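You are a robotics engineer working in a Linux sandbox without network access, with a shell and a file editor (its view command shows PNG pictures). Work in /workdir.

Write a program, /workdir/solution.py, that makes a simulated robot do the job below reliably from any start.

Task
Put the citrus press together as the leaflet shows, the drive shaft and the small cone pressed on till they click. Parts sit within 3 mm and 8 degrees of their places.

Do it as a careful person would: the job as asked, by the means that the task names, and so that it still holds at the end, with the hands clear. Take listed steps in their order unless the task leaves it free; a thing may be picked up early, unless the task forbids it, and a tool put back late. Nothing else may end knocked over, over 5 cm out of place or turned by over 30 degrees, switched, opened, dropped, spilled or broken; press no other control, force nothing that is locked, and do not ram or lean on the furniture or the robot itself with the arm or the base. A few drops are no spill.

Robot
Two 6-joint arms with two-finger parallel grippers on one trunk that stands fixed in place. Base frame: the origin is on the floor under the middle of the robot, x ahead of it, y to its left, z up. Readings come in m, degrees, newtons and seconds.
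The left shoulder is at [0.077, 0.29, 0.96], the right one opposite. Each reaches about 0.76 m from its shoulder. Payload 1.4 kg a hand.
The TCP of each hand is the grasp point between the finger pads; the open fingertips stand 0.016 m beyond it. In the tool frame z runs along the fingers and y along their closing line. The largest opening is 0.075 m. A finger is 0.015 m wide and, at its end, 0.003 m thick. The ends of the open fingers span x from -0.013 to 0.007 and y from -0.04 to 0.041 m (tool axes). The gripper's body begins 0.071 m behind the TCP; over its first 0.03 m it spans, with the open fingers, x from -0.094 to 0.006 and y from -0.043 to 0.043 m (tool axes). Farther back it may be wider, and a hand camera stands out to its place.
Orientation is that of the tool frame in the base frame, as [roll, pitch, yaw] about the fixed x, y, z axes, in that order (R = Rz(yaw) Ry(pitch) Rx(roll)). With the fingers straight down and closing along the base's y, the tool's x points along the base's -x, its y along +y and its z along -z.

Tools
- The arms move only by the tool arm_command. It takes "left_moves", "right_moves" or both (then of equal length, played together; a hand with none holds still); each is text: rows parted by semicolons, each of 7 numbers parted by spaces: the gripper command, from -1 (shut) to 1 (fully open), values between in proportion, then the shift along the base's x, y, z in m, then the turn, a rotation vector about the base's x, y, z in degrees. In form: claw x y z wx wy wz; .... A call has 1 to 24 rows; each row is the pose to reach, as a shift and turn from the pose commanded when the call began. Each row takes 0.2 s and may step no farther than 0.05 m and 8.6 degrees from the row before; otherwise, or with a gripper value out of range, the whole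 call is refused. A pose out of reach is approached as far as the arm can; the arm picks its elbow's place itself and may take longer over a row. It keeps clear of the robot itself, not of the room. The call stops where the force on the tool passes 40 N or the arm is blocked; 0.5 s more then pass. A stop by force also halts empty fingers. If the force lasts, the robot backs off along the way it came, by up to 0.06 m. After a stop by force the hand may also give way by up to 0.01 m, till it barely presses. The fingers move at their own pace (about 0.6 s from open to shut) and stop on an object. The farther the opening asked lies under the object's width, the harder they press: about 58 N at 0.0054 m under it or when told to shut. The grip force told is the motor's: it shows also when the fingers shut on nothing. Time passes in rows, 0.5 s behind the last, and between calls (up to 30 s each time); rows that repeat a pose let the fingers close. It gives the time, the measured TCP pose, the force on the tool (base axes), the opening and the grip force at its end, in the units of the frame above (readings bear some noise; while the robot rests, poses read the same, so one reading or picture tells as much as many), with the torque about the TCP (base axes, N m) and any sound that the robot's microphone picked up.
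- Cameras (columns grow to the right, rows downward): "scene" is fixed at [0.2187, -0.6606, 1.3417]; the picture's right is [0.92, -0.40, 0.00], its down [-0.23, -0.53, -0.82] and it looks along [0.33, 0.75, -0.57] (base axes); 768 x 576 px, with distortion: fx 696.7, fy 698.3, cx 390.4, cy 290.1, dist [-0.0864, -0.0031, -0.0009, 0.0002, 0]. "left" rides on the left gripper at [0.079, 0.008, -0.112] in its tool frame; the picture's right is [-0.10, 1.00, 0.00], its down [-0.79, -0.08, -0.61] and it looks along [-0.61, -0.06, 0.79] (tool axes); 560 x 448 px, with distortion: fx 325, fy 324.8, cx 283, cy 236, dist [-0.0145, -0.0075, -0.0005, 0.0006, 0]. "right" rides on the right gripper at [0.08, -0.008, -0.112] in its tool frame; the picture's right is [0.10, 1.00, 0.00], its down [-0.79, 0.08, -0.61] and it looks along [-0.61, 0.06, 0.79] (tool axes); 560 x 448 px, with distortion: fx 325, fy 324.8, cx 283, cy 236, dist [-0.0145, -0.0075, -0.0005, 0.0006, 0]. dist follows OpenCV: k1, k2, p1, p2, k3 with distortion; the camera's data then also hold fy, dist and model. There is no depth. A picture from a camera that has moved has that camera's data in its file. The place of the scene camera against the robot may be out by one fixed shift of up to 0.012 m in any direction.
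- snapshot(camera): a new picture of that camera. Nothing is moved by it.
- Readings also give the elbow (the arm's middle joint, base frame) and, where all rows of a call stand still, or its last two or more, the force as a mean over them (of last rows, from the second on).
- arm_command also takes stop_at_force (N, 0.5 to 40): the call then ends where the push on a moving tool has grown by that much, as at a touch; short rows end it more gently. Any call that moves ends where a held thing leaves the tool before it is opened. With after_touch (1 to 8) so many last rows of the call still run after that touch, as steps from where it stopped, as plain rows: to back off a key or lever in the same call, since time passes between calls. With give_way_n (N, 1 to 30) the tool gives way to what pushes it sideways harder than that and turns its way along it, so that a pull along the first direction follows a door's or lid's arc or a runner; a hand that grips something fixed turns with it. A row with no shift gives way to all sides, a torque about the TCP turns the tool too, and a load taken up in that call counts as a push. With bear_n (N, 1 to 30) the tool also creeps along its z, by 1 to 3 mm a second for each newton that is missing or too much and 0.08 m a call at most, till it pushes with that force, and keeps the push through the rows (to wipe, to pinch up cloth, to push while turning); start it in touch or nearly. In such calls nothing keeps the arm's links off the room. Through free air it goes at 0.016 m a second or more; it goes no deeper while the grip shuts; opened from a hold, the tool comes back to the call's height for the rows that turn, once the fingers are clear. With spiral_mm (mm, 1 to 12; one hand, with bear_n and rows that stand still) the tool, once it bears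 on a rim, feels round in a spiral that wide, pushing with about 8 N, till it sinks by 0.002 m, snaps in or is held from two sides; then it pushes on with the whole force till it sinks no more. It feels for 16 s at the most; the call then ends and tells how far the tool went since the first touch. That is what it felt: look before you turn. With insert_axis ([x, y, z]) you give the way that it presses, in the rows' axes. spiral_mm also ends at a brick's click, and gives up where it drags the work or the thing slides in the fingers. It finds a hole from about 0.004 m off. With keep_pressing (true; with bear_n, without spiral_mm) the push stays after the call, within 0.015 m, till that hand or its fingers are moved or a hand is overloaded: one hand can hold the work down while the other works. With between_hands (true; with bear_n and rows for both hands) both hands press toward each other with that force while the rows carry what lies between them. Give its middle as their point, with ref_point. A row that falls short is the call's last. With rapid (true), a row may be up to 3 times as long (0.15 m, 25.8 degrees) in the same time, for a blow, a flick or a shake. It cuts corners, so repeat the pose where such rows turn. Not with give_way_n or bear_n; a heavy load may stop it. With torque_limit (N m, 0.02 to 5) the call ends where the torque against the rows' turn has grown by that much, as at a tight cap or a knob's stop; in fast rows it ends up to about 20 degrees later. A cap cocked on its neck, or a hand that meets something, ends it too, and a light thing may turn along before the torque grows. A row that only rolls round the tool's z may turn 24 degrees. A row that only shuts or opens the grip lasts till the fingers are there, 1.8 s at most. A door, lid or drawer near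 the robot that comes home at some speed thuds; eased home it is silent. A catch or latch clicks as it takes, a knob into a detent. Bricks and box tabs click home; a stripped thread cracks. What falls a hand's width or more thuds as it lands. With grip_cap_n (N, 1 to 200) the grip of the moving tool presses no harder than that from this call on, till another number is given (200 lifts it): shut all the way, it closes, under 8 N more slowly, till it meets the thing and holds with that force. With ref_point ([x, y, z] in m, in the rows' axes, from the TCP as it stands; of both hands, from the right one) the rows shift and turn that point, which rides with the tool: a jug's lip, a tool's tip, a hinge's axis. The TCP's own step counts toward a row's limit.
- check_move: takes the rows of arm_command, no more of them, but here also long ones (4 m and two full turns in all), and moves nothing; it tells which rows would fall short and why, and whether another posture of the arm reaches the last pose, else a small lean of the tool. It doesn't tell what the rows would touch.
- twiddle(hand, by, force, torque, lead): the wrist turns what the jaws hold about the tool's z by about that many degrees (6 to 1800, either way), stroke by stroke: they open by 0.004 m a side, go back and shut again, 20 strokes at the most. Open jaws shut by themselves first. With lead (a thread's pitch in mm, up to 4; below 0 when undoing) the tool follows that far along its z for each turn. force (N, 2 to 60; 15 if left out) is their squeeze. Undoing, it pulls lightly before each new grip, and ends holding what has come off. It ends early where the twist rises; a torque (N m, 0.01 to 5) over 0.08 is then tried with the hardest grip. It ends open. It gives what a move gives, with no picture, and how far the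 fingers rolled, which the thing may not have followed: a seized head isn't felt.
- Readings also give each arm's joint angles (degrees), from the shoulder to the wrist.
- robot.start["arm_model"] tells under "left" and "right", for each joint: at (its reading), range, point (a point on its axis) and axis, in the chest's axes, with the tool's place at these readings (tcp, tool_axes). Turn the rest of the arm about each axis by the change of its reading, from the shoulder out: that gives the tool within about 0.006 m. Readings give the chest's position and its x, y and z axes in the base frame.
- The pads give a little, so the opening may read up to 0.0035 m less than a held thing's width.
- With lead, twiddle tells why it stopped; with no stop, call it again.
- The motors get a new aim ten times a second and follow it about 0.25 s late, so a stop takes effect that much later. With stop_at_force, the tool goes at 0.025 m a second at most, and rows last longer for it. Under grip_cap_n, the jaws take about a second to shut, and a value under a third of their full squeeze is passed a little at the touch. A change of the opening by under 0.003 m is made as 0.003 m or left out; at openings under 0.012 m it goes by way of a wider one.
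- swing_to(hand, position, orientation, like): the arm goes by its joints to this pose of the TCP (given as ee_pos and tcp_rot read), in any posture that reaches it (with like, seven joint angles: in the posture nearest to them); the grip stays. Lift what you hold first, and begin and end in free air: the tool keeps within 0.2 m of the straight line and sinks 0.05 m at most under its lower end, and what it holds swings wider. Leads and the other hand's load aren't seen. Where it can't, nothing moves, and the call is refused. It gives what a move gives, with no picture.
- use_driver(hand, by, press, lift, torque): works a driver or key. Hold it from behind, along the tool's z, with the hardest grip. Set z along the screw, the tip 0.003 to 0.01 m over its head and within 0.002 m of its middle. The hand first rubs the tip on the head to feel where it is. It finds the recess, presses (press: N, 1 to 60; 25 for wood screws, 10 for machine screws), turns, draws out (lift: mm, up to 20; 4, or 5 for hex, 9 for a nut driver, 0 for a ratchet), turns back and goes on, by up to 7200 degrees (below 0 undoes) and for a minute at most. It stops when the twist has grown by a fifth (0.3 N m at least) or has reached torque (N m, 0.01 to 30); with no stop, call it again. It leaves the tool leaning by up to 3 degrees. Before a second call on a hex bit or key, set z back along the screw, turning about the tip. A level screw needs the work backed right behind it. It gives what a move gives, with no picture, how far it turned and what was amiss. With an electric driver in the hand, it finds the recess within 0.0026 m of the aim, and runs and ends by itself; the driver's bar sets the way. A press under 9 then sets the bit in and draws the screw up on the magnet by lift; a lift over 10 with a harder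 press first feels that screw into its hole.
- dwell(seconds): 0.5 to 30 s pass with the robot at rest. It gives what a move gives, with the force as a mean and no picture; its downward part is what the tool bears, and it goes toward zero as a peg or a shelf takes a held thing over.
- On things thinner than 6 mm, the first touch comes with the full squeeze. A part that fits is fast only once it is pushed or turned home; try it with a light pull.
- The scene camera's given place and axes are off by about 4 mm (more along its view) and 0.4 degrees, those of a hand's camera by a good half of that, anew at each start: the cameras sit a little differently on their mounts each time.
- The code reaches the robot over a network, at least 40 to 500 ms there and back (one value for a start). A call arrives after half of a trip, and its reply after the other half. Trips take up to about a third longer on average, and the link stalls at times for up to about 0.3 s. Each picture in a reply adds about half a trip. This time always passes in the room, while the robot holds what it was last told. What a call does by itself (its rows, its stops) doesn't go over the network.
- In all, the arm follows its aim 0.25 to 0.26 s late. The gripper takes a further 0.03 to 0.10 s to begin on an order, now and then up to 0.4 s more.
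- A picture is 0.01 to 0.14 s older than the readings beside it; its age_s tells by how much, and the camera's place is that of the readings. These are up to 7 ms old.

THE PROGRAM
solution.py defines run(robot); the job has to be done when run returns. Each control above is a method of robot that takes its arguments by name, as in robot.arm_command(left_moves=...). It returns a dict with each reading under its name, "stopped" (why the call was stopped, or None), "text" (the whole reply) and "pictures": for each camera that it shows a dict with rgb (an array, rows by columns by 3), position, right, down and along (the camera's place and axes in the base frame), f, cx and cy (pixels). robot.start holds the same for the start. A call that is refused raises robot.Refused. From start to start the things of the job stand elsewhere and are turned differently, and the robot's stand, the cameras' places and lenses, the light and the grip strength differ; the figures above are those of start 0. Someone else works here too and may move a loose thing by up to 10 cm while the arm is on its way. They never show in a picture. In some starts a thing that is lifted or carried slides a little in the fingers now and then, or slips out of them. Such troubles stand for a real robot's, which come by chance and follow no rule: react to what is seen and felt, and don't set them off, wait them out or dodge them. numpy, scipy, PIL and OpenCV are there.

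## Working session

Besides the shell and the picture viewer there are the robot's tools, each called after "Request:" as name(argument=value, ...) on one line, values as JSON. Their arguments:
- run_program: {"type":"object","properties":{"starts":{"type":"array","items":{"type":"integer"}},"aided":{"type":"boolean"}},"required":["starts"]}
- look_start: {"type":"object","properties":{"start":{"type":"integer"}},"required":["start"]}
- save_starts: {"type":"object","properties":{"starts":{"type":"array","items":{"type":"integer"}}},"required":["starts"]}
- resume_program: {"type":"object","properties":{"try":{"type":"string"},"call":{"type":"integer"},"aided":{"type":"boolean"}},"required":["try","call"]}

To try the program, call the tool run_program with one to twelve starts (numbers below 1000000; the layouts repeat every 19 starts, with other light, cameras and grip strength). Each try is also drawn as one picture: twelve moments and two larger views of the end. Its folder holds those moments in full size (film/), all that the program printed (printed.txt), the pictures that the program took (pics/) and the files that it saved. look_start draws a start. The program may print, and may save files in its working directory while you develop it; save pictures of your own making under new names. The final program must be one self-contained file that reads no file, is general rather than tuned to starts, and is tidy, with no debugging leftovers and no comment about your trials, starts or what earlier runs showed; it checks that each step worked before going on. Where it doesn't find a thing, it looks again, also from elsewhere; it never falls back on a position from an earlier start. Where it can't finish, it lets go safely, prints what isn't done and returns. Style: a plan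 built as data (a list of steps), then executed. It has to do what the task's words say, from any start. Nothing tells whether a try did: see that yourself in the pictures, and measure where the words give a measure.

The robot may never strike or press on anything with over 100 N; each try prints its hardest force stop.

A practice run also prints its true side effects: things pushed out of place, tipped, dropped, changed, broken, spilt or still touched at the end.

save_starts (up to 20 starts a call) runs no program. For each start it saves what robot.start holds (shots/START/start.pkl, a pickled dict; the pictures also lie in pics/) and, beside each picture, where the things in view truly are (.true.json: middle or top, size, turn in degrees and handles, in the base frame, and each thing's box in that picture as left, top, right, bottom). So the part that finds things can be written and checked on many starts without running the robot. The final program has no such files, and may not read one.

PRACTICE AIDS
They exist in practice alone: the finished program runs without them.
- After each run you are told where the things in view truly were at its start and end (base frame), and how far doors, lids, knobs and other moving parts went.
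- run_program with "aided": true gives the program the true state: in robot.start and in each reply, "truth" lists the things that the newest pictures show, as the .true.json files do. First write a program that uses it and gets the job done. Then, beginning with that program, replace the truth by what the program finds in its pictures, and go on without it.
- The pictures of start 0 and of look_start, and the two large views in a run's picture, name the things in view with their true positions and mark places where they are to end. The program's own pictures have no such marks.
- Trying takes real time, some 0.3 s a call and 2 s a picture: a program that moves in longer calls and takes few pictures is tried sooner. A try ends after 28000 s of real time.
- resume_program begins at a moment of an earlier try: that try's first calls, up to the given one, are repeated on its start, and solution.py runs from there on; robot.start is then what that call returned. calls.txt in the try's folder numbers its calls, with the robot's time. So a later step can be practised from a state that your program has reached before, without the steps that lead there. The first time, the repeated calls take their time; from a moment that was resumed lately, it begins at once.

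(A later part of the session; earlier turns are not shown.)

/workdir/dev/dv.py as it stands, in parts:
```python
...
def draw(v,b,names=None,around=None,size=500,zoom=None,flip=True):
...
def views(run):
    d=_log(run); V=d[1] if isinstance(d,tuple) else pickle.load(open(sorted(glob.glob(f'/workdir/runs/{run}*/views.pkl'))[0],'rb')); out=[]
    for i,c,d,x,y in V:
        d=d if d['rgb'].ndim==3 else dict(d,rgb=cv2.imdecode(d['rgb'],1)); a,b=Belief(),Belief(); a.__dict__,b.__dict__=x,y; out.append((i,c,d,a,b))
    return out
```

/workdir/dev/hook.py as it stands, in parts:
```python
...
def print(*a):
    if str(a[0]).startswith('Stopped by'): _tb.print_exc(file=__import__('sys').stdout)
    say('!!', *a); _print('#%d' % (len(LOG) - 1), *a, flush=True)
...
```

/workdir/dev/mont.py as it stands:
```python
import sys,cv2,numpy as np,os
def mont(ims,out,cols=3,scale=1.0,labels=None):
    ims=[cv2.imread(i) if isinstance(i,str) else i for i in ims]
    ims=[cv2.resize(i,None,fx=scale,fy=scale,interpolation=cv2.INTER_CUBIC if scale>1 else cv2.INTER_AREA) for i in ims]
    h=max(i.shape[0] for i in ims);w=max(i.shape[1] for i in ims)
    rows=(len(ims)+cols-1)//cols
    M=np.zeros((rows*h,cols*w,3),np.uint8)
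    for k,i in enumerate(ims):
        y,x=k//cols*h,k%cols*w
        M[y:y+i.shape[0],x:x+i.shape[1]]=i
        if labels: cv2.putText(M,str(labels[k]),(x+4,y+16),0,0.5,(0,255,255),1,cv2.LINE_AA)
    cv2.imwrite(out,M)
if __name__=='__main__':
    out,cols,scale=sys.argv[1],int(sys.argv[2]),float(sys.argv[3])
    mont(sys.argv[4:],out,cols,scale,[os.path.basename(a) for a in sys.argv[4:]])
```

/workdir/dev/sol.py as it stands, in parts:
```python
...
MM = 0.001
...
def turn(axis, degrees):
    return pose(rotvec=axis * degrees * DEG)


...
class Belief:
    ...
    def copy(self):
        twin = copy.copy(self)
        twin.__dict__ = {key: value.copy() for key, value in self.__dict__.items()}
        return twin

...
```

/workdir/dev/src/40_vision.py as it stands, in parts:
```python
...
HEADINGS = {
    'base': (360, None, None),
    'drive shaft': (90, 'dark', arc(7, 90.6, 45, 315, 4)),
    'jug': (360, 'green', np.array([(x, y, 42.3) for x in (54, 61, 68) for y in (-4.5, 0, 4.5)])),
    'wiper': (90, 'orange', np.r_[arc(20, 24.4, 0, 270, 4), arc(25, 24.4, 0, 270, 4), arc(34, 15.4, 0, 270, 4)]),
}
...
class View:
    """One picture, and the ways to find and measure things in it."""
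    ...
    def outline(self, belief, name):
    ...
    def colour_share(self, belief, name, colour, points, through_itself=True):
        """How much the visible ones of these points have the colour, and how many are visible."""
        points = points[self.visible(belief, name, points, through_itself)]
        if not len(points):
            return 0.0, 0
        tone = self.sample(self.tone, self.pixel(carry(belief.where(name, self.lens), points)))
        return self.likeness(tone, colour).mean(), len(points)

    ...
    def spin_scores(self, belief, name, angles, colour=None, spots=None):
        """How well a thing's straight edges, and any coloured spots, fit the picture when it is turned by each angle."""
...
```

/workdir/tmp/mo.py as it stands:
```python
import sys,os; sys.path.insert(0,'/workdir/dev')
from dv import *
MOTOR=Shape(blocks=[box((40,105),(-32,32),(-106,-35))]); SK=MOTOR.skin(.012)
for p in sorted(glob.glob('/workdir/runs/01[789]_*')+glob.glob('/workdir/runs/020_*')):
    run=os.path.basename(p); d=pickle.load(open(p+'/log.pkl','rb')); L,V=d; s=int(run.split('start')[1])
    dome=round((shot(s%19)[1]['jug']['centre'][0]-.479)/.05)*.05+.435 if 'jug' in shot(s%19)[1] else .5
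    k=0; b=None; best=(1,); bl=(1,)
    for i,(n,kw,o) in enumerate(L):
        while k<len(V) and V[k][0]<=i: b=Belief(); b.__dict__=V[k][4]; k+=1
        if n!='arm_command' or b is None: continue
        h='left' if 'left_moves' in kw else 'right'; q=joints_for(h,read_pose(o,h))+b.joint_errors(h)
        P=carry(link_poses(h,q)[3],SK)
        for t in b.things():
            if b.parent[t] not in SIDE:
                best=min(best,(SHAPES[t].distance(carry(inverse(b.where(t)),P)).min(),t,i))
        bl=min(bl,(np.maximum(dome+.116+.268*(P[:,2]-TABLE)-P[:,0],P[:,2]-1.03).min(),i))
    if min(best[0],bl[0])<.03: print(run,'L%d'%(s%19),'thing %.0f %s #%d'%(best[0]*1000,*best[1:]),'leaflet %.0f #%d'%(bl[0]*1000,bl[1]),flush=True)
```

Request:
run_program(starts=[127,128,130,132,133,140,141,145,146,147,159,160])

```text
start 127: the program ran to its end; ended at 1022 s after 563 calls; force stops 0; side effects: none; picture: runs/024_start127/film.png
truly, at the start (base frame, m): citrus press base middle [0.417, -0.027, 0.772], turned -88.0 degrees; seal ring middle [0.326, -0.032, 0.745], turned -168.0 degrees; juice jug middle [0.479, 0.13, 0.766], turned 50.0 degrees; pulp strainer middle [0.467, -0.178, 0.752], turned 91.0 degrees; pulp wiper middle [0.274, 0.16, 0.753], turned -5.0 degrees; large cone middle [0.219, -0.178, 0.765], turned 81.0 degrees; dust cover middle [0.346, -0.16, 0.787], turned -91.0 degrees; drive shaft middle [0.278, 0.053, 0.79], turned -63.0 degrees; small cone middle [0.232, -0.031, 0.759], turned 98.0 degrees; shaft holder middle [0.278, 0.053, 0.751], turned -63.0 degrees; clear dome middle [0.435, 0.305, 0.782], turned -90.0 degrees; green jar lid middle [0.265, 0.38, 0.746], turned -90.0 degrees; leaflet middle [0.619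, -0.015, 0.885], turned -90.0 degrees; red jar lid middle [0.265, 0.47, 0.746], turned -90.0 degrees
truly, at the end (base frame, m): citrus press base middle [0.417, -0.027, 0.772], turned -88.0 degrees; seal ring middle [0.417, -0.027, 0.795], turned -173.0 degrees; juice jug middle [0.417, -0.034, 0.816], turned -88.0 degrees; pulp strainer middle [0.417, -0.028, 0.847], turned 107.0 degrees; pulp wiper middle [0.418, -0.027, 0.855], turned -88.0 degrees; dust cover middle [0.416, -0.028, 0.899], turned -74.0 degrees; drive shaft middle [0.417, -0.027, 0.836], turned -88.0 degrees; small cone middle [0.417, -0.027, 0.887], turned -179.0 degrees; clear dome middle [0.435, 0.305, 0.782], turned -90.0 degrees; leaflet middle [0.619, 0.525, 0.885], turned -90.0 degrees; green yoghurt jar middle [0.495, 0.685, 0.773], turned -90.0 degrees
#184 jug: it does not sit in its place
#246 jug: it does not sit in its place
#563 The citrus press is together.

start 128: the program ran to its end; ended at 837 s after 511 calls; force stops 0; side effects: none; picture: runs/024_start128/film.png
truly, at the start (base frame, m): citrus press base middle [0.415, 0.085, 0.772], turned -90.0 degrees; seal ring middle [0.261, 0.318, 0.745], turned -6.0 degrees; juice jug middle [0.479, 0.23, 0.766], turned 50.0 degrees; pulp strainer middle [0.47, -0.047, 0.752], turned -99.0 degrees; pulp wiper middle [0.341, 0.202, 0.753], turned -89.0 degrees; large cone middle [0.217, -0.05, 0.765], turned -16.0 degrees; dust cover middle [0.331, -0.055, 0.787], turned 90.0 degrees; drive shaft middle [0.25, 0.193, 0.79], turned -106.0 degrees; small cone middle [0.287, 0.067, 0.759], turned -117.0 degrees; shaft holder middle [0.25, 0.193, 0.751], turned -106.0 degrees; clear dome middle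 [0.435, 0.405, 0.782], turned -90.0 degrees; leaflet middle [0.619, 0.085, 0.885], turned -90.0 degrees; green jar lid middle [0.265, 0.48, 0.746], turned -90.0 degrees
truly, at the end (base frame, m): citrus press base middle [0.415, 0.085, 0.772], turned -90.0 degrees; seal ring middle [0.415, 0.085, 0.795], turned -173.0 degrees; juice jug middle [0.415, 0.078, 0.816], turned -90.0 degrees; pulp strainer middle [0.414, 0.085, 0.847], turned -85.0 degrees; pulp wiper middle [0.415, 0.085, 0.855], turned -91.0 degrees; large cone middle [0.414, 0.084, 0.896], turned -151.0 degrees; dust cover middle [0.414, 0.086, 0.899], turned 120.0 degrees; drive shaft middle [0.415, 0.085, 0.836], turned -94.0 degrees; green jar lid middle [0.265, 0.48, 0.746], turned -90.0 degrees; clear dome middle [0.435, 0.405, 0.782], turned -90.0 degrees; yoghurt maker middle [0.43, 0.625, 0.766], turned -90.0 degrees; shaft holder middle [0.25, 0.192, 0.751], turned -106.0 degrees; leaflet middle [0.619, 0.625, 0.885], turned -90.0 degrees
#69 seal ring: it is not where it was
#78 seal ring: it does not look as it should
#197 jug: it does not sit in its place
#511 The citrus press is together.

start 130: the program ran to its end; ended at 927 s after 497 calls; force stops 0; side effects: none; picture: runs/024_start130/film.png
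truly, at the start (base frame, m): citrus press base middle [0.515, 0.035, 0.772], turned -90.0 degrees; seal ring middle [0.323, 0.254, 0.745], turned -90.0 degrees; juice jug middle [0.579, 0.18, 0.766], turned 50.0 degrees; pulp strainer middle [0.522, -0.108, 0.752], turned 162.0 degrees; pulp wiper middle [0.445, 0.18, 0.753], turned -90.0 degrees; large cone middle [0.324, 0.002, 0.765], turned -85.0 degrees; dust cover middle [0.374, -0.099, 0.787], turned 87.0 degrees; drive shaft middle [0.362, 0.17, 0.79], turned -100.0 degrees; small cone middle [0.408, 0.082, 0.759], turned 132.0 degrees; shaft holder middle [0.362, 0.17, 0.751], turned -100.0 degrees; green jar lid middle [0.365, 0.43, 0.746], turned -90.0 degrees; clear dome middle [0.535, 0.355, 0.782], turned -90.0 degrees; red jar lid middle [0.365, 0.52, 0.746], turned -90.0 degrees; leaflet middle [0.719, 0.035, 0.885], turned -90.0 degrees; orange jar lid middle [0.365, 0.61, 0.746], turned -90.0 degrees
truly, at the end (base frame, m): citrus press base middle [0.515, 0.035, 0.772], turned -90.0 degrees; juice jug middle [0.514, 0.029, 0.816], turned -91.0 degrees; pulp strainer middle [0.514, 0.035, 0.847], turned 178.0 degrees; pulp wiper middle [0.515, 0.035, 0.855], turned -90.0 degrees; large cone middle [0.514, 0.036, 0.896], turned -67.0 degrees; dust cover middle [0.513, 0.035, 0.899], turned 103.0 degrees; green jar lid middle [0.365, 0.43, 0.746], turned -90.0 degrees; red jar lid middle [0.365, 0.52, 0.746], turned -90.0 degrees; orange jar lid middle [0.365, 0.61, 0.746], turned -90.0 degrees; clear dome middle [0.535, 0.355, 0.782], turned -90.0 degrees; shaft holder middle [0.361, 0.17, 0.751], turned -100.0 degrees; yoghurt maker middle [0.53, 0.575, 0.766], turned -90.0 degrees; orange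 yoghurt jar middle [0.428, 0.78, 0.773], turned -90.0 degrees; blue yoghurt jar middle [0.51, 0.735, 0.773], turned -90.0 degrees
#193 jug: it does not sit in its place
#497 The citrus press is together.

start 132: the program ran to its end; ended at 767 s after 473 calls; force stops 0; side effects: none; picture: runs/024_start132/film.png
truly, at the start (base frame, m): citrus press base middle [0.431, -0.087, 0.772], turned -91.0 degrees; seal ring middle [0.247, -0.152, 0.745], turned 65.0 degrees; juice jug middle [0.479, 0.08, 0.766], turned 50.0 degrees; pulp strainer middle [0.48, -0.21, 0.752], turned -90.0 degrees; pulp wiper middle [0.337, 0.043, 0.753], turned -86.0 degrees; large cone middle [0.243, -0.227, 0.765], turned 171.0 degrees; dust cover middle [0.35, -0.216, 0.787], turned -89.0 degrees; drive shaft middle [0.237, 0.088, 0.79], turned -97.0 degrees; small cone middle [0.27, -0.077, 0.759], turned -118.0 degrees; shaft holder middle [0.237, 0.088, 0.751], turned -97.0 degrees; clear dome middle [0.435, 0.255, 0.782], turned -90.0 degrees; green jar lid middle [0.265, 0.33, 0.746], turned -90.0 degrees; leaflet middle [0.619, -0.065, 0.885], turned -90.0 degrees
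truly, at the end (base frame, m): citrus press base middle [0.43, -0.09, 0.772], turned -87.0 degrees; seal ring middle [0.43, -0.09, 0.795], turned 135.0 degrees; juice jug middle [0.429, -0.096, 0.816], turned -88.0 degrees; pulp strainer middle [0.429, -0.09, 0.847], turned -57.0 degrees; pulp wiper middle [0.43, -0.09, 0.855], turned -87.0 degrees; large cone middle [0.429, -0.089, 0.896], turned -143.0 degrees; dust cover middle [0.428, -0.089, 0.899], turned -73.0 degrees; drive shaft middle [0.43, -0.09, 0.836], turned -178.0 degrees; clear dome middle [0.435, 0.255, 0.782], turned -90.0 degrees; shaft holder middle [0.237, 0.088, 0.751], turned -97.0 degrees
#195 jug: it does not sit in its place
#473 The citrus press is together.

start 133: the program ran to its end; ended at 920 s after 588 calls; force stops 0; side effects: none; picture: runs/024_start133/film.png
truly, at the start (base frame, m): citrus press base middle [0.596, -0.067, 0.772], turned -90.0 degrees; seal ring middle [0.397, -0.221, 0.745], turned -131.0 degrees; juice jug middle [0.629, 0.08, 0.766], turned 50.0 degrees; pulp strainer middle [0.629, -0.205, 0.752], turned -91.0 degrees; pulp wiper middle [0.478, 0.041, 0.753], turned -98.0 degrees; large cone middle [0.352, -0.139, 0.765], turned 25.0 degrees; dust cover middle [0.5, -0.202, 0.787], turned -90.0 degrees; drive shaft middle [0.402, 0.128, 0.79], turned -88.0 degrees; small cone middle [0.486, -0.058, 0.759], turned 45.0 degrees; red jar lid middle [0.415, 0.42, 0.746], turned -90.0 degrees; orange jar lid middle [0.415, 0.51, 0.746], turned -90.0 degrees; green jar lid middle [0.415, 0.33, 0.746], turned -90.0 degrees; orange yoghurt jar middle [0.478, 0.68, 0.773], turned -90.0 degrees; yoghurt maker middle [0.58, 0.475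, 0.766], turned -90.0 degrees; shaft holder middle [0.402, 0.128, 0.751], turned -88.0 degrees; blue yoghurt jar middle [0.56, 0.635, 0.773], turned -90.0 degrees
truly, at the end (base frame, m): citrus press base middle [0.594, -0.07, 0.772], turned -88.0 degrees; seal ring middle [0.594, -0.07, 0.795], turned -130.0 degrees; juice jug middle [0.594, -0.076, 0.816], turned -88.0 degrees; pulp strainer middle [0.593, -0.07, 0.847], turned -104.0 degrees; pulp wiper middle [0.594, -0.07, 0.855], turned -88.0 degrees; large cone middle [0.593, -0.07, 0.896], turned 25.0 degrees; dust cover middle [0.592, -0.07, 0.899], turned -74.0 degrees; drive shaft middle [0.594, -0.07, 0.836], turned -90.0 degrees; red jar lid middle [0.415, 0.42, 0.746], turned -90.0 degrees; orange jar lid middle [0.415, 0.51, 0.746], turned -90.0 degrees; green jar lid middle [0.415, 0.33, 0.746], turned -90.0 degrees; orange yoghurt jar middle [0.478, 0.68, 0.773], turned -90.0 degrees; yoghurt maker middle [0.58, 0.475, 0.766], turned -90.0 degrees; blue yoghurt jar middle [0.56, 0.635, 0.773], turned -90.0 degrees; shaft holder middle [0.402, 0.127, 0.751], turned -88.0 degrees; clear dome middle [0.585, 0.255, 0.782], turned -90.0 degrees
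#260 jug: it does not sit in its place
#439 small cone: the fingers missed it
#588 The citrus press is together.

start 140: the program ran to its end; ended at 843 s after 484 calls; force stops 0; side effects: none; picture: runs/024_start140/film.png
truly, at the start (base frame, m): citrus press base middle [0.431, -0.024, 0.772], turned -89.0 degrees; seal ring middle [0.207, -0.105, 0.745], turned 31.0 degrees; juice jug middle [0.479, 0.13, 0.766], turned 50.0 degrees; pulp strainer middle [0.468, -0.174, 0.752], turned -87.0 degrees; pulp wiper middle [0.335, 0.104, 0.753], turned -81.0 degrees; large cone middle [0.219, -0.185, 0.765], turned 6.0 degrees; dust cover middle [0.339, -0.158, 0.787], turned -85.0 degrees; drive shaft middle [0.235, 0.07, 0.79], turned -113.0 degrees; small cone middle [0.247, -0.028, 0.759], turned -5.0 degrees; shaft holder middle [0.235, 0.07, 0.751], turned -113.0 degrees; clear dome middle [0.435, 0.305, 0.782], turned -90.0 degrees; green jar lid middle [0.265, 0.38, 0.746], turned -90.0 degrees; leaflet middle [0.619, -0.015, 0.885], turned -90.0 degrees; red jar lid middle [0.265, 0.47, 0.746], turned -90.0 degrees
truly, at the end (base frame, m): citrus press base middle [0.432, -0.026, 0.772], turned -86.0 degrees; seal ring middle [0.431, -0.026, 0.795], turned 132.0 degrees; juice jug middle [0.431, -0.033, 0.816], turned -87.0 degrees; pulp strainer middle [0.431, -0.026, 0.847], turned -68.0 degrees; pulp wiper middle [0.432, -0.026, 0.855], turned -89.0 degrees; large cone middle [0.431, -0.025, 0.896], turned 112.0 degrees; dust cover middle [0.43, -0.026, 0.899], turned -114.0 degrees; drive shaft middle [0.432, -0.026, 0.836], turned -177.0 degrees; small cone middle [0.432, -0.026, 0.887], turned 4.0 degrees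; red jar lid middle [0.265, 0.47, 0.746], turned -90.0 degrees; green jar lid middle [0.265, 0.38, 0.746], turned -90.0 degrees; orange jar lid middle [0.265, 0.56, 0.746], turned -90.0 degrees; yoghurt maker middle [0.43, 0.525, 0.766], turned -90.0 degrees; clear dome middle [0.435, 0.305, 0.782], turned -90.0 degrees; blue yoghurt jar middle [0.41, 0.685, 0.773], turned -90.0 degrees; orange yoghurt jar middle [0.328, 0.73, 0.773], turned -90.0 degrees
#183 jug: it does not sit in its place
#449 dust cover: it is not where it was
#484 The citrus press is together.

start 141: the program ran to its end; ended at 746 s after 470 calls; force stops 0; side effects: none; picture: runs/024_start141/film.png
truly, at the start (base frame, m): citrus press base middle [0.371, -0.076, 0.772], turned 92.0 degrees; seal ring middle [0.179, 0.053, 0.745], turned -178.0 degrees; juice jug middle [0.479, 0.08, 0.766], turned 50.0 degrees; pulp strainer middle [0.474, -0.223, 0.752], turned -86.0 degrees; pulp wiper middle [0.311, 0.076, 0.753], turned 68.0 degrees; large cone middle [0.223, -0.098, 0.765], turned 163.0 degrees; dust cover middle [0.33, -0.212, 0.787], turned -83.0 degrees; drive shaft middle [0.217, 0.122, 0.79], turned -84.0 degrees; small cone middle [0.224, -0.219, 0.759], turned 88.0 degrees; shaft holder middle [0.217, 0.122, 0.751], turned -84.0 degrees; clear dome middle [0.435, 0.255, 0.782], turned -90.0 degrees; green jar lid middle [0.265, 0.33, 0.746], turned -90.0 degrees; leaflet middle [0.619, -0.065, 0.885], turned -90.0 degrees; red jar lid middle [0.265, 0.42, 0.746], turned -90.0 degrees
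truly, at the end (base frame, m): citrus press base middle [0.371, -0.076, 0.772], turned 92.0 degrees; juice jug middle [0.37, -0.07, 0.816], turned 92.0 degrees; pulp strainer middle [0.371, -0.077, 0.847], turned -69.0 degrees; pulp wiper middle [0.372, -0.076, 0.855], turned 91.0 degrees; large cone middle [0.371, -0.077, 0.896], turned 30.0 degrees; dust cover middle [0.37, -0.077, 0.899], turned -67.0 degrees; drive shaft middle [0.371, -0.076, 0.836], turned 3.0 degrees; small cone middle [0.371, -0.076, 0.887], turned 2.0 degrees; red jar lid middle [0.265, 0.42, 0.746], turned -90.0 degrees; orange jar lid middle [0.265, 0.51, 0.746], turned -90.0 degrees; green jar lid middle [0.265, 0.33, 0.746], turned -90.0 degrees; yoghurt maker middle [0.43, 0.475, 0.766], turned -90.0 degrees; blue yoghurt jar middle [0.41, 0.635, 0.773], turned -90.0 degrees; clear dome middle [0.435, 0.255, 0.782], turned -90.0 degrees; green yoghurt jar middle [0.495, 0.635, 0.773], turned -90.0 degrees; leaflet middle [0.619, 0.475, 0.885], turned -90.0 degrees
#210 jug: it does not sit in its place
#470 The citrus press is together.

start 145: the program ran to its end; ended at 807 s after 520 calls; force stops 0; side effects: none; picture: runs/024_start145/film.png
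truly, at the start (base frame, m): citrus press base middle [0.552, 0.024, 0.772], turned -175.0 degrees; seal ring middle [0.371, -0.074, 0.745], turned 94.0 degrees; juice jug middle [0.629, 0.18, 0.766], turned 50.0 degrees; pulp strainer middle [0.62, -0.12, 0.752], turned -82.0 degrees; pulp wiper middle [0.477, 0.205, 0.753], turned -98.0 degrees; large cone middle [0.424, -0.001, 0.765], turned 151.0 degrees; dust cover middle [0.495, -0.123, 0.787], turned -92.0 degrees; drive shaft middle [0.378, 0.214, 0.79], turned -80.0 degrees; small cone middle [0.366, 0.114, 0.759], turned 149.0 degrees; shaft holder middle [0.378, 0.214, 0.751], turned -80.0 degrees; green jar lid middle [0.415, 0.43, 0.746], turned -90.0 degrees; clear dome middle [0.585, 0.355, 0.782], turned -90.0 degrees; red jar lid middle [0.415, 0.52, 0.746], turned -90.0 degrees
truly, at the end (base frame, m): citrus press base middle [0.552, 0.024, 0.772], turned -176.0 degrees; seal ring middle [0.551, 0.024, 0.795], turned 97.0 degrees; juice jug middle [0.545, 0.023, 0.816], turned -176.0 degrees; pulp strainer middle [0.551, 0.024, 0.847], turned -78.0 degrees; pulp wiper middle [0.552, 0.024, 0.855], turned -176.0 degrees; large cone middle [0.551, 0.024, 0.896], turned 140.0 degrees; dust cover middle [0.55, 0.024, 0.899], turned -71.0 degrees; drive shaft middle [0.552, 0.024, 0.836], turned -85.0 degrees; green jar lid middle [0.415, 0.43, 0.746], turned -90.0 degrees; red jar lid middle [0.415, 0.52, 0.746], turned -90.0 degrees; orange jar lid middle [0.415, 0.61, 0.746], turned -90.0 degrees; shaft holder middle [0.377, 0.215, 0.751], turned -79.0 degrees; clear dome middle [0.585, 0.355, 0.782], turned -90.0 degrees; yoghurt maker middle [0.58, 0.575, 0.766], turned -90.0 degrees
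#208 jug: it does not sit in its place
#520 The citrus press is together.

start 146: the program ran to its end; ended at 838 s after 478 calls; force stops 0; side effects: none; picture: runs/024_start146/film.png
truly, at the start (base frame, m): citrus press base middle [0.417, -0.027, 0.772], turned -88.0 degrees; seal ring middle [0.326, -0.032, 0.745], turned -168.0 degrees; juice jug middle [0.479, 0.13, 0.766], turned 50.0 degrees; pulp strainer middle [0.467, -0.178, 0.752], turned 91.0 degrees; pulp wiper middle [0.274, 0.16, 0.753], turned -5.0 degrees; large cone middle [0.219, -0.178, 0.765], turned 81.0 degrees; dust cover middle [0.346, -0.16, 0.787], turned -91.0 degrees; drive shaft middle [0.278, 0.053, 0.79], turned -63.0 degrees; small cone middle [0.232, -0.031, 0.759], turned 98.0 degrees; shaft holder middle [0.278, 0.053, 0.751], turned -63.0 degrees; clear dome middle [0.435, 0.305, 0.782], turned -90.0 degrees; leaflet middle [0.619, -0.015, 0.885], turned -90.0 degrees; green jar lid middle [0.265, 0.38, 0.746], turned -90.0 degrees; red jar lid middle [0.265, 0.47, 0.746], turned -90.0 degrees
truly, at the end (base frame, m): citrus press base middle [0.417, -0.027, 0.772], turned -88.0 degrees; seal ring middle [0.417, -0.027, 0.795], turned -177.0 degrees; juice jug middle [0.417, -0.033, 0.816], turned -87.0 degrees; pulp strainer middle [0.417, -0.028, 0.847], turned 106.0 degrees; pulp wiper middle [0.418, -0.028, 0.855], turned -89.0 degrees; large cone middle [0.417, -0.027, 0.896], turned 36.0 degrees; dust cover middle [0.416, -0.027, 0.899], turned -75.0 degrees; drive shaft middle [0.417, -0.027, 0.836], turned -89.0 degrees; small cone middle [0.417, -0.027, 0.887], turned -178.0 degrees; red jar lid middle [0.265, 0.47, 0.746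], turned -90.0 degrees; green jar lid middle [0.265, 0.38, 0.746], turned -90.0 degrees; orange jar lid middle [0.265, 0.56, 0.746], turned -90.0 degrees; yoghurt maker middle [0.43, 0.525, 0.766], turned -90.0 degrees; clear dome middle [0.435, 0.305, 0.782], turned -90.0 degrees; orange yoghurt jar middle [0.328, 0.73, 0.773], turned -90.0 degrees; leaflet middle [0.619, 0.525, 0.885], turned -90.0 degrees
#183 jug: it does not sit in its place
#478 The citrus press is together.

start 147: the program ran to its end; ended at 746 s after 497 calls; force stops 0; side effects: none; picture: runs/024_start147/film.png
truly, at the start (base frame, m): citrus press base middle [0.415, 0.085, 0.772], turned -90.0 degrees; seal ring middle [0.261, 0.318, 0.745], turned -6.0 degrees; juice jug middle [0.479, 0.23, 0.766], turned 50.0 degrees; pulp strainer middle [0.47, -0.047, 0.752], turned -99.0 degrees; pulp wiper middle [0.341, 0.202, 0.753], turned -89.0 degrees; large cone middle [0.217, -0.05, 0.765], turned -16.0 degrees; dust cover middle [0.331, -0.055, 0.787], turned 90.0 degrees; drive shaft middle [0.25, 0.193, 0.79], turned -106.0 degrees; small cone middle [0.287, 0.068, 0.759], turned -117.0 degrees; shaft holder middle [0.25, 0.193, 0.751], turned -106.0 degrees; clear dome middle [0.435, 0.405, 0.782], turned -90.0 degrees; green jar lid middle [0.265, 0.48, 0.746], turned -90.0 degrees; leaflet middle [0.619, 0.085, 0.885], turned -90.0 degrees; red jar lid middle [0.265, 0.57, 0.746], turned -90.0 degrees
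truly, at the end (base frame, m): citrus press base middle [0.415, 0.085, 0.772], turned -90.0 degrees; seal ring middle [0.414, 0.085, 0.795], turned -41.0 degrees; juice jug middle [0.414, 0.078, 0.816], turned -91.0 degrees; pulp strainer middle [0.414, 0.085, 0.847], turned -84.0 degrees; pulp wiper middle [0.415, 0.085, 0.855], turned -90.0 degrees; large cone middle [0.414, 0.085, 0.896], turned -1.0 degrees; dust cover middle [0.413, 0.085, 0.899], turned 120.0 degrees; drive shaft middle [0.415, 0.085, 0.836], turned -92.0 degrees; green jar lid middle [0.265, 0.48, 0.746], turned -90.0 degrees; red jar lid middle [0.265, 0.57, 0.746], turned -90.0 degrees; clear dome middle [0.435, 0.405, 0.782], turned -90.0 degrees; yoghurt maker middle [0.43, 0.625, 0.766], turned -90.0 degrees; shaft holder middle [0.251, 0.191, 0.751], turned -107.0 degrees; leaflet middle [0.619, 0.625, 0.885], turned -90.0 degrees
#161 jug: it does not sit in its place
#401 large cone: it is not where it was
#407 large cone: it is not where it was
#497 The citrus press is together.

start 159: the program ran to its end; ended at 798 s after 533 calls; force stops 0; side effects: none; picture: runs/024_start159/film.png
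truly, at the start (base frame, m): citrus press base middle [0.431, -0.023, 0.772], turned -89.0 degrees; seal ring middle [0.207, -0.105, 0.745], turned 31.0 degrees; juice jug middle [0.479, 0.13, 0.766], turned 50.0 degrees; pulp strainer middle [0.468, -0.174, 0.752], turned -86.0 degrees; pulp wiper middle [0.335, 0.104, 0.753], turned -81.0 degrees; large cone middle [0.219, -0.185, 0.765], turned 6.0 degrees; dust cover middle [0.339, -0.158, 0.787], turned -85.0 degrees; drive shaft middle [0.235, 0.07, 0.79], turned -113.0 degrees; small cone middle [0.247, -0.028, 0.759], turned -5.0 degrees; shaft holder middle [0.235, 0.07, 0.751], turned -113.0 degrees; leaflet middle [0.619, -0.015, 0.885], turned -90.0 degrees; clear dome middle [0.435, 0.305, 0.782], turned -90.0 degrees; green jar lid middle [0.265, 0.38, 0.746], turned -90.0 degrees
truly, at the end (base frame, m): pulp strainer middle [0.43, -0.023, 0.847], turned -73.0 degrees; pulp wiper middle [0.43, -0.023, 0.855], turned -89.0 degrees; large cone middle [0.43, -0.022, 0.896], turned 124.0 degrees; dust cover middle [0.429, -0.024, 0.899], turned -86.0 degrees; clear dome middle [0.435, 0.305, 0.782], turned -90.0 degrees; leaflet middle [0.619, 0.525, 0.885], turned -90.0 degrees; shaft holder middle [0.234, 0.072, 0.751], turned -112.0 degrees
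#97 seal ring: it has turned between the fingers
#200 jug: it does not sit in its place
#533 The citrus press is together.

start 160: the program ran to its end; ended at 881 s after 503 calls; force stops 0; side effects: none; picture: runs/024_start160/film.png
truly, at the start (base frame, m): citrus press base middle [0.371, -0.076, 0.772], turned 92.0 degrees; seal ring middle [0.179, 0.053, 0.745], turned -178.0 degrees; juice jug middle [0.479, 0.08, 0.766], turned 50.0 degrees; pulp strainer middle [0.474, -0.223, 0.752], turned -86.0 degrees; pulp wiper middle [0.311, 0.076, 0.753], turned 68.0 degrees; large cone middle [0.223, -0.098, 0.765], turned 163.0 degrees; dust cover middle [0.33, -0.212, 0.787], turned -83.0 degrees; drive shaft middle [0.217, 0.122, 0.79], turned -84.0 degrees; small cone middle [0.224, -0.219, 0.759], turned 88.0 degrees; shaft holder middle [0.217, 0.122, 0.751], turned -84.0 degrees; clear dome middle [0.435, 0.255, 0.782], turned -90.0 degrees; leaflet middle [0.619, -0.065, 0.885], turned -90.0 degrees; green jar lid middle [0.265, 0.33, 0.746], turned -90.0 degrees; red jar lid middle [0.265, 0.42, 0.746], turned -90.0 degrees
truly, at the end (base frame, m): citrus press base middle [0.372, -0.077, 0.772], turned 89.0 degrees; juice jug middle [0.372, -0.071, 0.816], turned 88.0 degrees; pulp strainer middle [0.372, -0.078, 0.847], turned -57.0 degrees; pulp wiper middle [0.372, -0.077, 0.855], turned 87.0 degrees; large cone middle [0.373, -0.078, 0.896], turned 42.0 degrees; dust cover middle [0.372, -0.079, 0.899], turned -55.0 degrees; drive shaft middle [0.372, -0.077, 0.836], turned -1.0 degrees; small cone middle [0.372, -0.077, 0.887], turned -2.0 degrees; red jar lid middle [0.265, 0.42, 0.746], turned -90.0 degrees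; orange jar lid middle [0.265, 0.51, 0.746], turned -90.0 degrees; green jar lid middle [0.265, 0.33, 0.746], turned -90.0 degrees; yoghurt maker middle [0.43, 0.475, 0.766], turned -90.0 degrees; blue yoghurt jar middle [0.41, 0.635, 0.773], turned -90.0 degrees; clear dome middle [0.435, 0.255, 0.782], turned -90.0 degrees; green yoghurt jar middle [0.495, 0.635, 0.773], turned -90.0 degrees; leaflet middle [0.619, 0.475, 0.885], turned -90.0 degrees
#210 jug: it does not sit in its place
#503 The citrus press is together.
```

```bash
cd /workdir; cp -r dev/src dev/src_v10; grep -c "leant\|blocked" runs/024_*/detail.txt | tr '\n' ' '; echo; sed -i "s#sorted(glob.glob('/workdir/runs/01\[789\]_\*')+glob.glob('/workdir/runs/020_\*'))#sorted(glob.glob('/workdir/runs/'+sys.argv[1]+'_*'))#; s/<.03: print/<1: print/" tmp/mo.py; python tmp/mo.py 024; grep -h "DONE jugj\|DONE conl" runs/024_start127/detail.txt runs/024_start159/detail.txt; awk -F'[# ]' '$2>=150 && $2<=320' runs/024_start127/detail.txt | cut -c1-170
```

```text
runs/024_start127/detail.txt:0 runs/024_start128/detail.txt:0 runs/024_start130/detail.txt:0 runs/024_start132/detail.txt:0 runs/024_start133/detail.txt:0 runs/024_start140/detail.txt:0 runs/024_start141/detail.txt:0 runs/024_start145/detail.txt:0 runs/024_start146/detail.txt:0 runs/024_start147/detail.txt:0 runs/024_start159/detail.txt:0 runs/024_start160/detail.txt:0 
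024_start127 L13 thing 4 wiper #399 leaflet 46 #138
024_start128 L14 thing 4 yoghurt dome #98 leaflet 42 #160
024_start130 L16 thing 41 drive shaft #136 leaflet 66 #135
024_start132 L18 thing 67 drive shaft #337 leaflet 22 #257
024_start133 L0 thing 56 drive shaft #448 leaflet 83 #329
024_start140 L7 thing 28 small cone #76 leaflet 34 #128
024_start141 L8 thing 26 jug #394 leaflet 28 #154
024_start145 L12 thing 34 drive shaft #150 leaflet 74 #139
024_start146 L13 thing 3 wiper #340 leaflet 39 #435
024_start147 L14 thing 53 drive shaft #337 leaflet 42 #107
024_start159 L7 thing 19 dust cover #51 leaflet 34 #162
024_start160 L8 thing 27 jug #426 leaflet 27 #162
#296 DONE jugj in base: [-0.  -0.4 50.1] tilt 0.6 head -0.3 t 546 real 705
#521 DONE conl in base: [ -0.1   0.4 130.4] tilt 0.6 head -120.2 t 950 real 1199
#263 DONE jugj in base: [ 0.2 -0.2 49.9] tilt 0.3 head -0.6 t 410 real 568
#496 DONE conl in base: [ -0.3   0.  130.5] tilt 0.3 head -150.2 t 742 real 1008
#156   thread 24.5 True [ 0.4 22.8  0.1] z1
#157  v24 l basb 0.78(1.2) strs 0.77(1.7) jugj 0.97(0.1) shad 1.03(1.1) rins 0.38(1.2) cons 0.99(1.6) conl 0.86(2.0) covd 0.57(1.7) hols 1.05(1.2)
#157   RESPIN jug -15.0
#157   refit jug 1.08
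#157    in hand [15.2  0.1 37.4] lean 22.1 w 35.4 f 56.7
#159   thread 13.5 True [ 1.5 13.2  2.5] z6
#162   thread 24.5 True [ 0.7 26.4  0.2] z7
#169   thread 13.5 True [ 0.6 12.3  0.3] z0
#172   thread 4.5 True [1.  4.6 0.3] z-4
#173   thread 3 True [0.7 0.2 0.2] z-2
#174   press 4 F [-0.7, 0.72, 3.86] moved [-0.2  0.8 -0.8 -0.1  0.1 -0. ]
#175   home [0.4 0.6 0.3]
#178  v25 l strs 0.90(1.8) basb 0.79(1.6) jugj 0.81(1.6) covd 0.83(1.6) shad 0.89(1.5) rins 0.53(1.5) conl 0.97(1.7) cons 1.05(1.3)
#181  v26 r basb 0.81(1.1) jugj 0.66(0.8) hols 1.09(2.0) strs 1.16(1.5) wipw 0.89(1.9) cons 1.00(2.3) shad 0.95(1.0) rins 0.51(1.0) domy 0.66(1.6) covd 1.33(1.8)
#181   RESPIN jug 16.5
#181   refit jug 0.53
#184  v27 l basb 0.94(1.4) strs 0.77(2.0) jugj 0.79(1.6) covd 0.82(2.1) cons 1.01(2.1) shad 0.92(1.5) rins 0.58(1.6) conl 0.97(2.6)
#184 !! jug: it does not sit in its place
#186 PICK jug left cost 1.2 yaw -42 lean 22 stop None
#188  v28 l strs 0.98(2.9) basb 0.82(2.8) covd 1.03(2.9) jugj 0.97(2.9) shad 0.91(2.8) rins 0.48(2.8)
#192  v29 l strs 0.68(1.2) jugj 0.85(1.2) shad 0.84(1.2) rins 0.27(1.2) basb 0.74(1.1) covd 0.87(1.3)
#205   thread 93.8 True [ 0.8 94.7  0.3] z6
#207  v30 l strs 0.50(0.7) basb 1.05(1.0) covd 1.03(0.8) jugj 0.97(0.4) shad 0.67(0.9) rins 0.68(1.3)
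#207    in hand [13.7  0.2 39.9] lean 22.1 w 36.5 f 56.5
#209  v31 l strs 0.43(0.5) basb 1.00(0.5) covd 0.88(0.4) jugj 0.97(0.2) shad 0.51(0.6) rins 0.84(0.7) conl 1.01(0.5)
#209    in hand [13.6  0.3 40. ] lean 22.1 w 36.5 f 56.6
#219   thread 24.5 True [ 0.5 23.6  0.1] z1
#220  v32 l basb 0.83(1.2) covd 0.76(1.3) strs 0.59(1.0) jugj 1.02(0.1) shad 0.86(1.2) rins 0.39(1.2)
#220   RESPIN jug 21.0
#220   refit jug 1.11
#220    in hand [13.6  0.3 40.1] lean 22.2 w 36.5 f 57.1
#223   thread 13.5 True [ 0.2 13.5  1.4] z2
#226   thread 24.5 True [ 0.3 24.6  0.2] z7
#232   thread 13.5 True [ 0.4 13.7  0.2] z0
#235   thread 4.5 True [0.4 3.7 0.1] z0
#235   thread 3 True [0.4 3.7 0.1] z0
#236   press 4 F [-0.26, 0.37, 2.43] moved [ 0.1  1.  -3.7  0.1  0.2  0. ]
#237   home [0.2 0.4 0.1]
#240  v33 l strs 0.96(1.2) basb 0.79(1.3) covd 0.78(1.0) jugj 0.83(1.5) shad 0.92(1.1) rins 0.72(1.1) conl 0.96(0.9) cons 0.95(1.4)
#240   RESPIN jug -22.5
#240   refit jug 0.89
#243  v34 r basb 0.88(0.4) jugj 0.86(0.3) hols 1.10(1.0) strs 1.17(0.4) wipw 0.87(0.9) cons 1.01(1.3) shad 0.96(0.5) rins 0.54(0.5) domy 0.71(0.5) covd 1.26(0.9)
#246  v35 l basb 0.89(1.5) strs 0.78(1.8) jugj 0.76(1.5) covd 0.80(2.1) cons 0.96(2.3) shad 0.92(1.6) rins 0.72(1.6) conl 1.02(2.6)
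#246 !! jug: it does not sit in its place
#248 PICK jug right cost 1.4 yaw 41 lean 22 stop None
#251  v36 r basb 0.78(0.9) jugj 0.83(0.9) shad 0.85(1.0) rins 0.48(1.0) domy 0.88(0.2) wipw 1.01(0.8)
#254  v37 r basb 0.67(0.8) jugj 0.59(1.0) shad 0.92(0.9) rins 0.33(1.0) strs 0.92(1.0) domy 0.79(0.5)
#268   thread 93.8 True [ 0.4 93.3  0.2] z8
#270  v38 r jugj 0.83(1.1) basb 1.02(1.2) shad 0.70(1.1) rins 0.69(1.4) domy 0.78(1.3) wipw 1.08(0.9)
#270    in hand [13.8  0.6 40.6] lean 21.3 w 36.5 f 56.7
#272  v39 r basb 0.99(1.0) jugj 0.91(0.1) hols 1.07(1.0) wipw 0.95(1.3) shad 0.65(1.0) rins 0.74(1.0) domy 0.64(1.6)
#272    in hand [13.8  0.7 40.7] lean 21.3 w 36.5 f 57.1
#281   thread 24.5 True [ 0.2 24.5  0.2] z0
#282  v40 r basb 0.77(0.3) jugj 0.92(0.2) shad 0.97(0.3) wipw 0.99(0.2) rins 0.29(0.3) hols 1.14(0.2) domy 0.81(0.6)
#282    in hand [13.7  0.6 40.8] lean 21.3 w 36.5 f 56.4
#285   thread 13.5 True [ 0.5 14.1  0.2] z2
#287   thread 4.5 True [0.9 5.4 0.2] z2
#288   thread 3 True [0.9 2.8 0.4] z2
#289   press 4 F [-1.33, -1.13, 2.51] moved [-0.9  0.2 -3.3 -0.2  0.4  0.1]
#290   home [1.1 0.1 0.6]
#293  v41 r basb 0.83(0.2) jugj 0.89(0.6) hols 1.08(0.3) wipw 0.98(0.4) shad 0.93(0.2) rins 0.64(0.2) domy 0.76(0.3)
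#296  v42 l basb 0.93(1.3) strs 0.72(1.4) jugj 0.76(1.5) covd 0.78(1.5) cons 1.04(1.5) shad 0.89(1.3) rins 0.54(1.3) conl 0.98(1.7)
#296 DONE jugj in base: [-0.  -0.4 50.1] tilt 0.6 head -0.3 t 546 real 705
#296 PICK strainer right cost 1.5 yaw 14 lean 22 stop None
#300  v43 r strs 0.93(4.9) basb 0.97(5.2) jugj 0.82(4.8) covd 1.34(5.0)
#304  v44 r strs 0.86(0.7) basb 0.79(0.6) covd 0.70(0.7) jugj 1.00(0.6)
#308  v45 r strs 0.79(0.4) basb 1.00(0.9) covd 0.83(0.9) jugj 0.86(0.9)
#308    in hand [ 7.   0.1 22.6] lean 21.9 w 25.1 f 57.2
#311  v46 r strs 0.82(0.0) basb 0.79(2.6) jugj 0.97(2.2) rins 0.70(2.3) domy 0.81(3.4) shad 0.47(2.3)
#311    in hand [ 7.   0.1 22.6] lean 21.9 w 25.1 f 56.9
#315   thread 60 True [ 1.6 60.7  0.3] z4
#316  v47 r strs 0.80(0.0) basb 0.75(0.7) jugj 1.00(0.5) rins 0.70(0.6) domy 0.78(1.2) shad 0.50(0.6)
#316    in hand [ 7.   0.1 22.6] lean 21.9 w 25.1 f 56.9
```

```bash
cd /workdir && cat > tmp/al.py <<'E'
import sys; sys.path.insert(0,'/workdir/dev')
from dv import *
np.set_printoptions(precision=0, suppress=True, linewidth=250)
ims=[];lab=[]
for item in sys.argv[1:]:
    run,at=item.split(':')
    for i,c,d,x,y in views(run):
        if i==int(at):
            v=View(c,d); a=np.arange(-24,24.1,3); sc=v.spin_scores(y,'jug',a); n=[];sh=[];ct=[]
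            for t in a:
                g=y.copy(); g.local['jug']=y.local['jug']@turn(Z,t); o=v.outline(g,'jug'); n.append(o.on_line.sum()); s_,c_=v.colour_share(g,'jug','green',HEADINGS['jug'][2]*MM,False); sh.append(100*s_); ct.append(c_)
            print(item,'\n sc',sc,'\n n ',np.array(n),'\n green',np.array(sh),'\n cnt',np.array(ct))
            g=y.copy(); g.local['jug']=y.local['jug']@turn(Z,a[sc.argmax()])
            ims+=[draw(v,y,['jug'],around='jug',size=380),draw(v,g,['jug'],around='jug',size=380)]; lab+=[item,'best %d'%a[sc.argmax()]]
mont(ims,'/workdir/tmp/a.png',4,1,lab)
E
python tmp/al.py 024_start127:157 024_start127:181 024_start127:220 024_start127:240; grep -B1 -A1 "RESPIN jug" runs/02[04]_*/detail.txt | grep -v "^--" | grep RESPIN | cut -c6-70; for a in 127:399 146:340 128:98; do echo; awk -F'[# ]' -v k=${a#*:} '$2>=k-9 && $2<=k+4' runs/024_start${a%:*}/detail.txt | cut -c1-150; done
```

```text
024_start127:157 
 sc [  3.  27.   3.  38.  -7. -15. -12.  11.  13.   0.  -3.  -1.  -1.   0.  -1.  -2.  -5.] 
 n  [ 99  64  21  91  98 103 111  62  54  51  41  19  12   4   8  19  30] 
 green [ 7.  6.  5.  5.  7. 36. 45. 56. 79. 84. 95. 97.  0.  0.  0.  0.  0.] 
 cnt [4 3 2 3 5 6 7 9 6 4 2 1 0 0 0 0 0]
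024_start127:181 
 sc [-14. -14. -13. -12. -14. -15. -15. -12.  -4.  -6.  -6. -12.   4.  26.  24.  -2.  -5.] 
 n  [78 76 75 75 75 75 75 75 75 75 75 75 75 75 75 75 75] 
 green [  6.   6.   6.   6.   6.   6.   6.   6.   7.  25.  44.  69.  98. 100.  73.  62.  37.] 
 cnt [9 9 9 9 9 9 9 9 9 9 9 9 9 9 9 9 9]
024_start127:220 
 sc [ -9. -11.  -8.  -4.  -1.   0.   0.  -0.   8.  -4.  -0.   8.   2.  -2.  -1.  39.   3.] 
 n  [ 63  43  33  22  11   0   0   8  17  40  45  41  40 104  97  89  21] 
 green [ 0.  0.  0.  0.  0.  0.  0.  0.  0. 10. 21.  7.  8.  7.  6.  6.  6.] 
 cnt [0 0 0 0 0 0 0 0 0 2 4 6 6 6 5 3 3]
024_start127:240 
 sc [  2.  17.  -5. -14. -13.  -4. -11.  -5.  -3.   8.   4. -12. -11. -16. -16. -12. -10.] 
 n  [90 90 90 91 89 83 78 74 70 47 62 70 73 78 84 89 90] 
 green [85. 84. 61. 36. 33. 26. 50. 79. 82. 84. 84. 84. 65. 70. 64. 37. 50.] 
 cnt [9 9 9 9 9 9 8 7 7 6 6 7 8 8 9 9 9]
020_start76/detail.txt:#6   RESPIN jug -17.5
020_start88/detail.txt:#162   RESPIN jug 49.9
024_start127/detail.txt:#157   RESPIN jug -15.0
024_start127/detail.txt:#181   RESPIN jug 16.5
024_start127/detail.txt:#220   RESPIN jug 21.0
024_start127/detail.txt:#240   RESPIN jug -22.5
024_start132/detail.txt:#107   RESPIN jug -135.3
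024_start132/detail.txt:#109   RESPIN jug 153.2
024_start132/detail.txt:#150   RESPIN jug -13.9
024_start146/detail.txt:#159   RESPIN jug -18.0
024_start146/detail.txt:#180   RESPIN jug 21.0

#393  v56 l cons 0.91(6.1) conl 0.93(7.0) covd 0.00(5.8)
#396  v57 l cons 0.75(1.4) hols 0.83(1.5) conl 0.91(1.4)
#403  v58 l cons 0.73(0.6) conl 0.99(0.9) hols 0.79(1.0)
#403    in hand [ 8.7 -0.2 19.8] lean 43.2 w 40.5 f 57.1

#332  v48 l cons 0.94(7.2) conl 0.92(7.5) covd 0.68(6.4)
#335  v49 l cons 0.83(1.1) hols 0.89(1.1) conl 0.87(1.1)
#342  v50 l cons 0.73(1.2) conl 0.92(0.8) hols 0.78(0.2)
#342    in hand [ 9.  -0.2 20.5] lean 43.3 w 40.6 f 57.0
#344  v51 l cons 0.84(0.6)
#344    in hand [ 8.5 -0.1 20.9] lean 42.7 w 40.4 f 57.6

#89  v15 r strs 1.08(3.9) basb 1.01(4.5) covd 0.96(2.7) wipw 0.82(5.0) hols 1.06(4.2) cons 0.98(3.4) shad 0.97(4.4) jugj 0.80(6.3) domy 0.74(7.6) conl
#89   search r seal ring False
#90  v16 s cons 1.04(0.1) hols 1.11(0.1) wipw 0.50(0.1) domy 1.43(0.1) basb 1.14(0.1)
#90   search s seal ring (None, array([233.5, 255.9, 740. ]))
#90 PICK seal ring left cost 5.7 yaw 30 lean 28 stop None
#93  v17 l hols 1.08(7.7) rins 0.96(7.6) wipw 1.16(7.9) basb 1.17(9.1)
#97  v18 l hols 1.13(0.6) rins 1.07(0.6) wipw 1.15(0.5)
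#101  v19 l hols 1.17(0.6) rins 1.17(0.4) wipw 1.20(0.7) cons 1.12(0.9) basb 1.09(0.9)
#101    in hand [-4.5 -0.  18.6] lean -28.1 w 27.2 f 1.5
```

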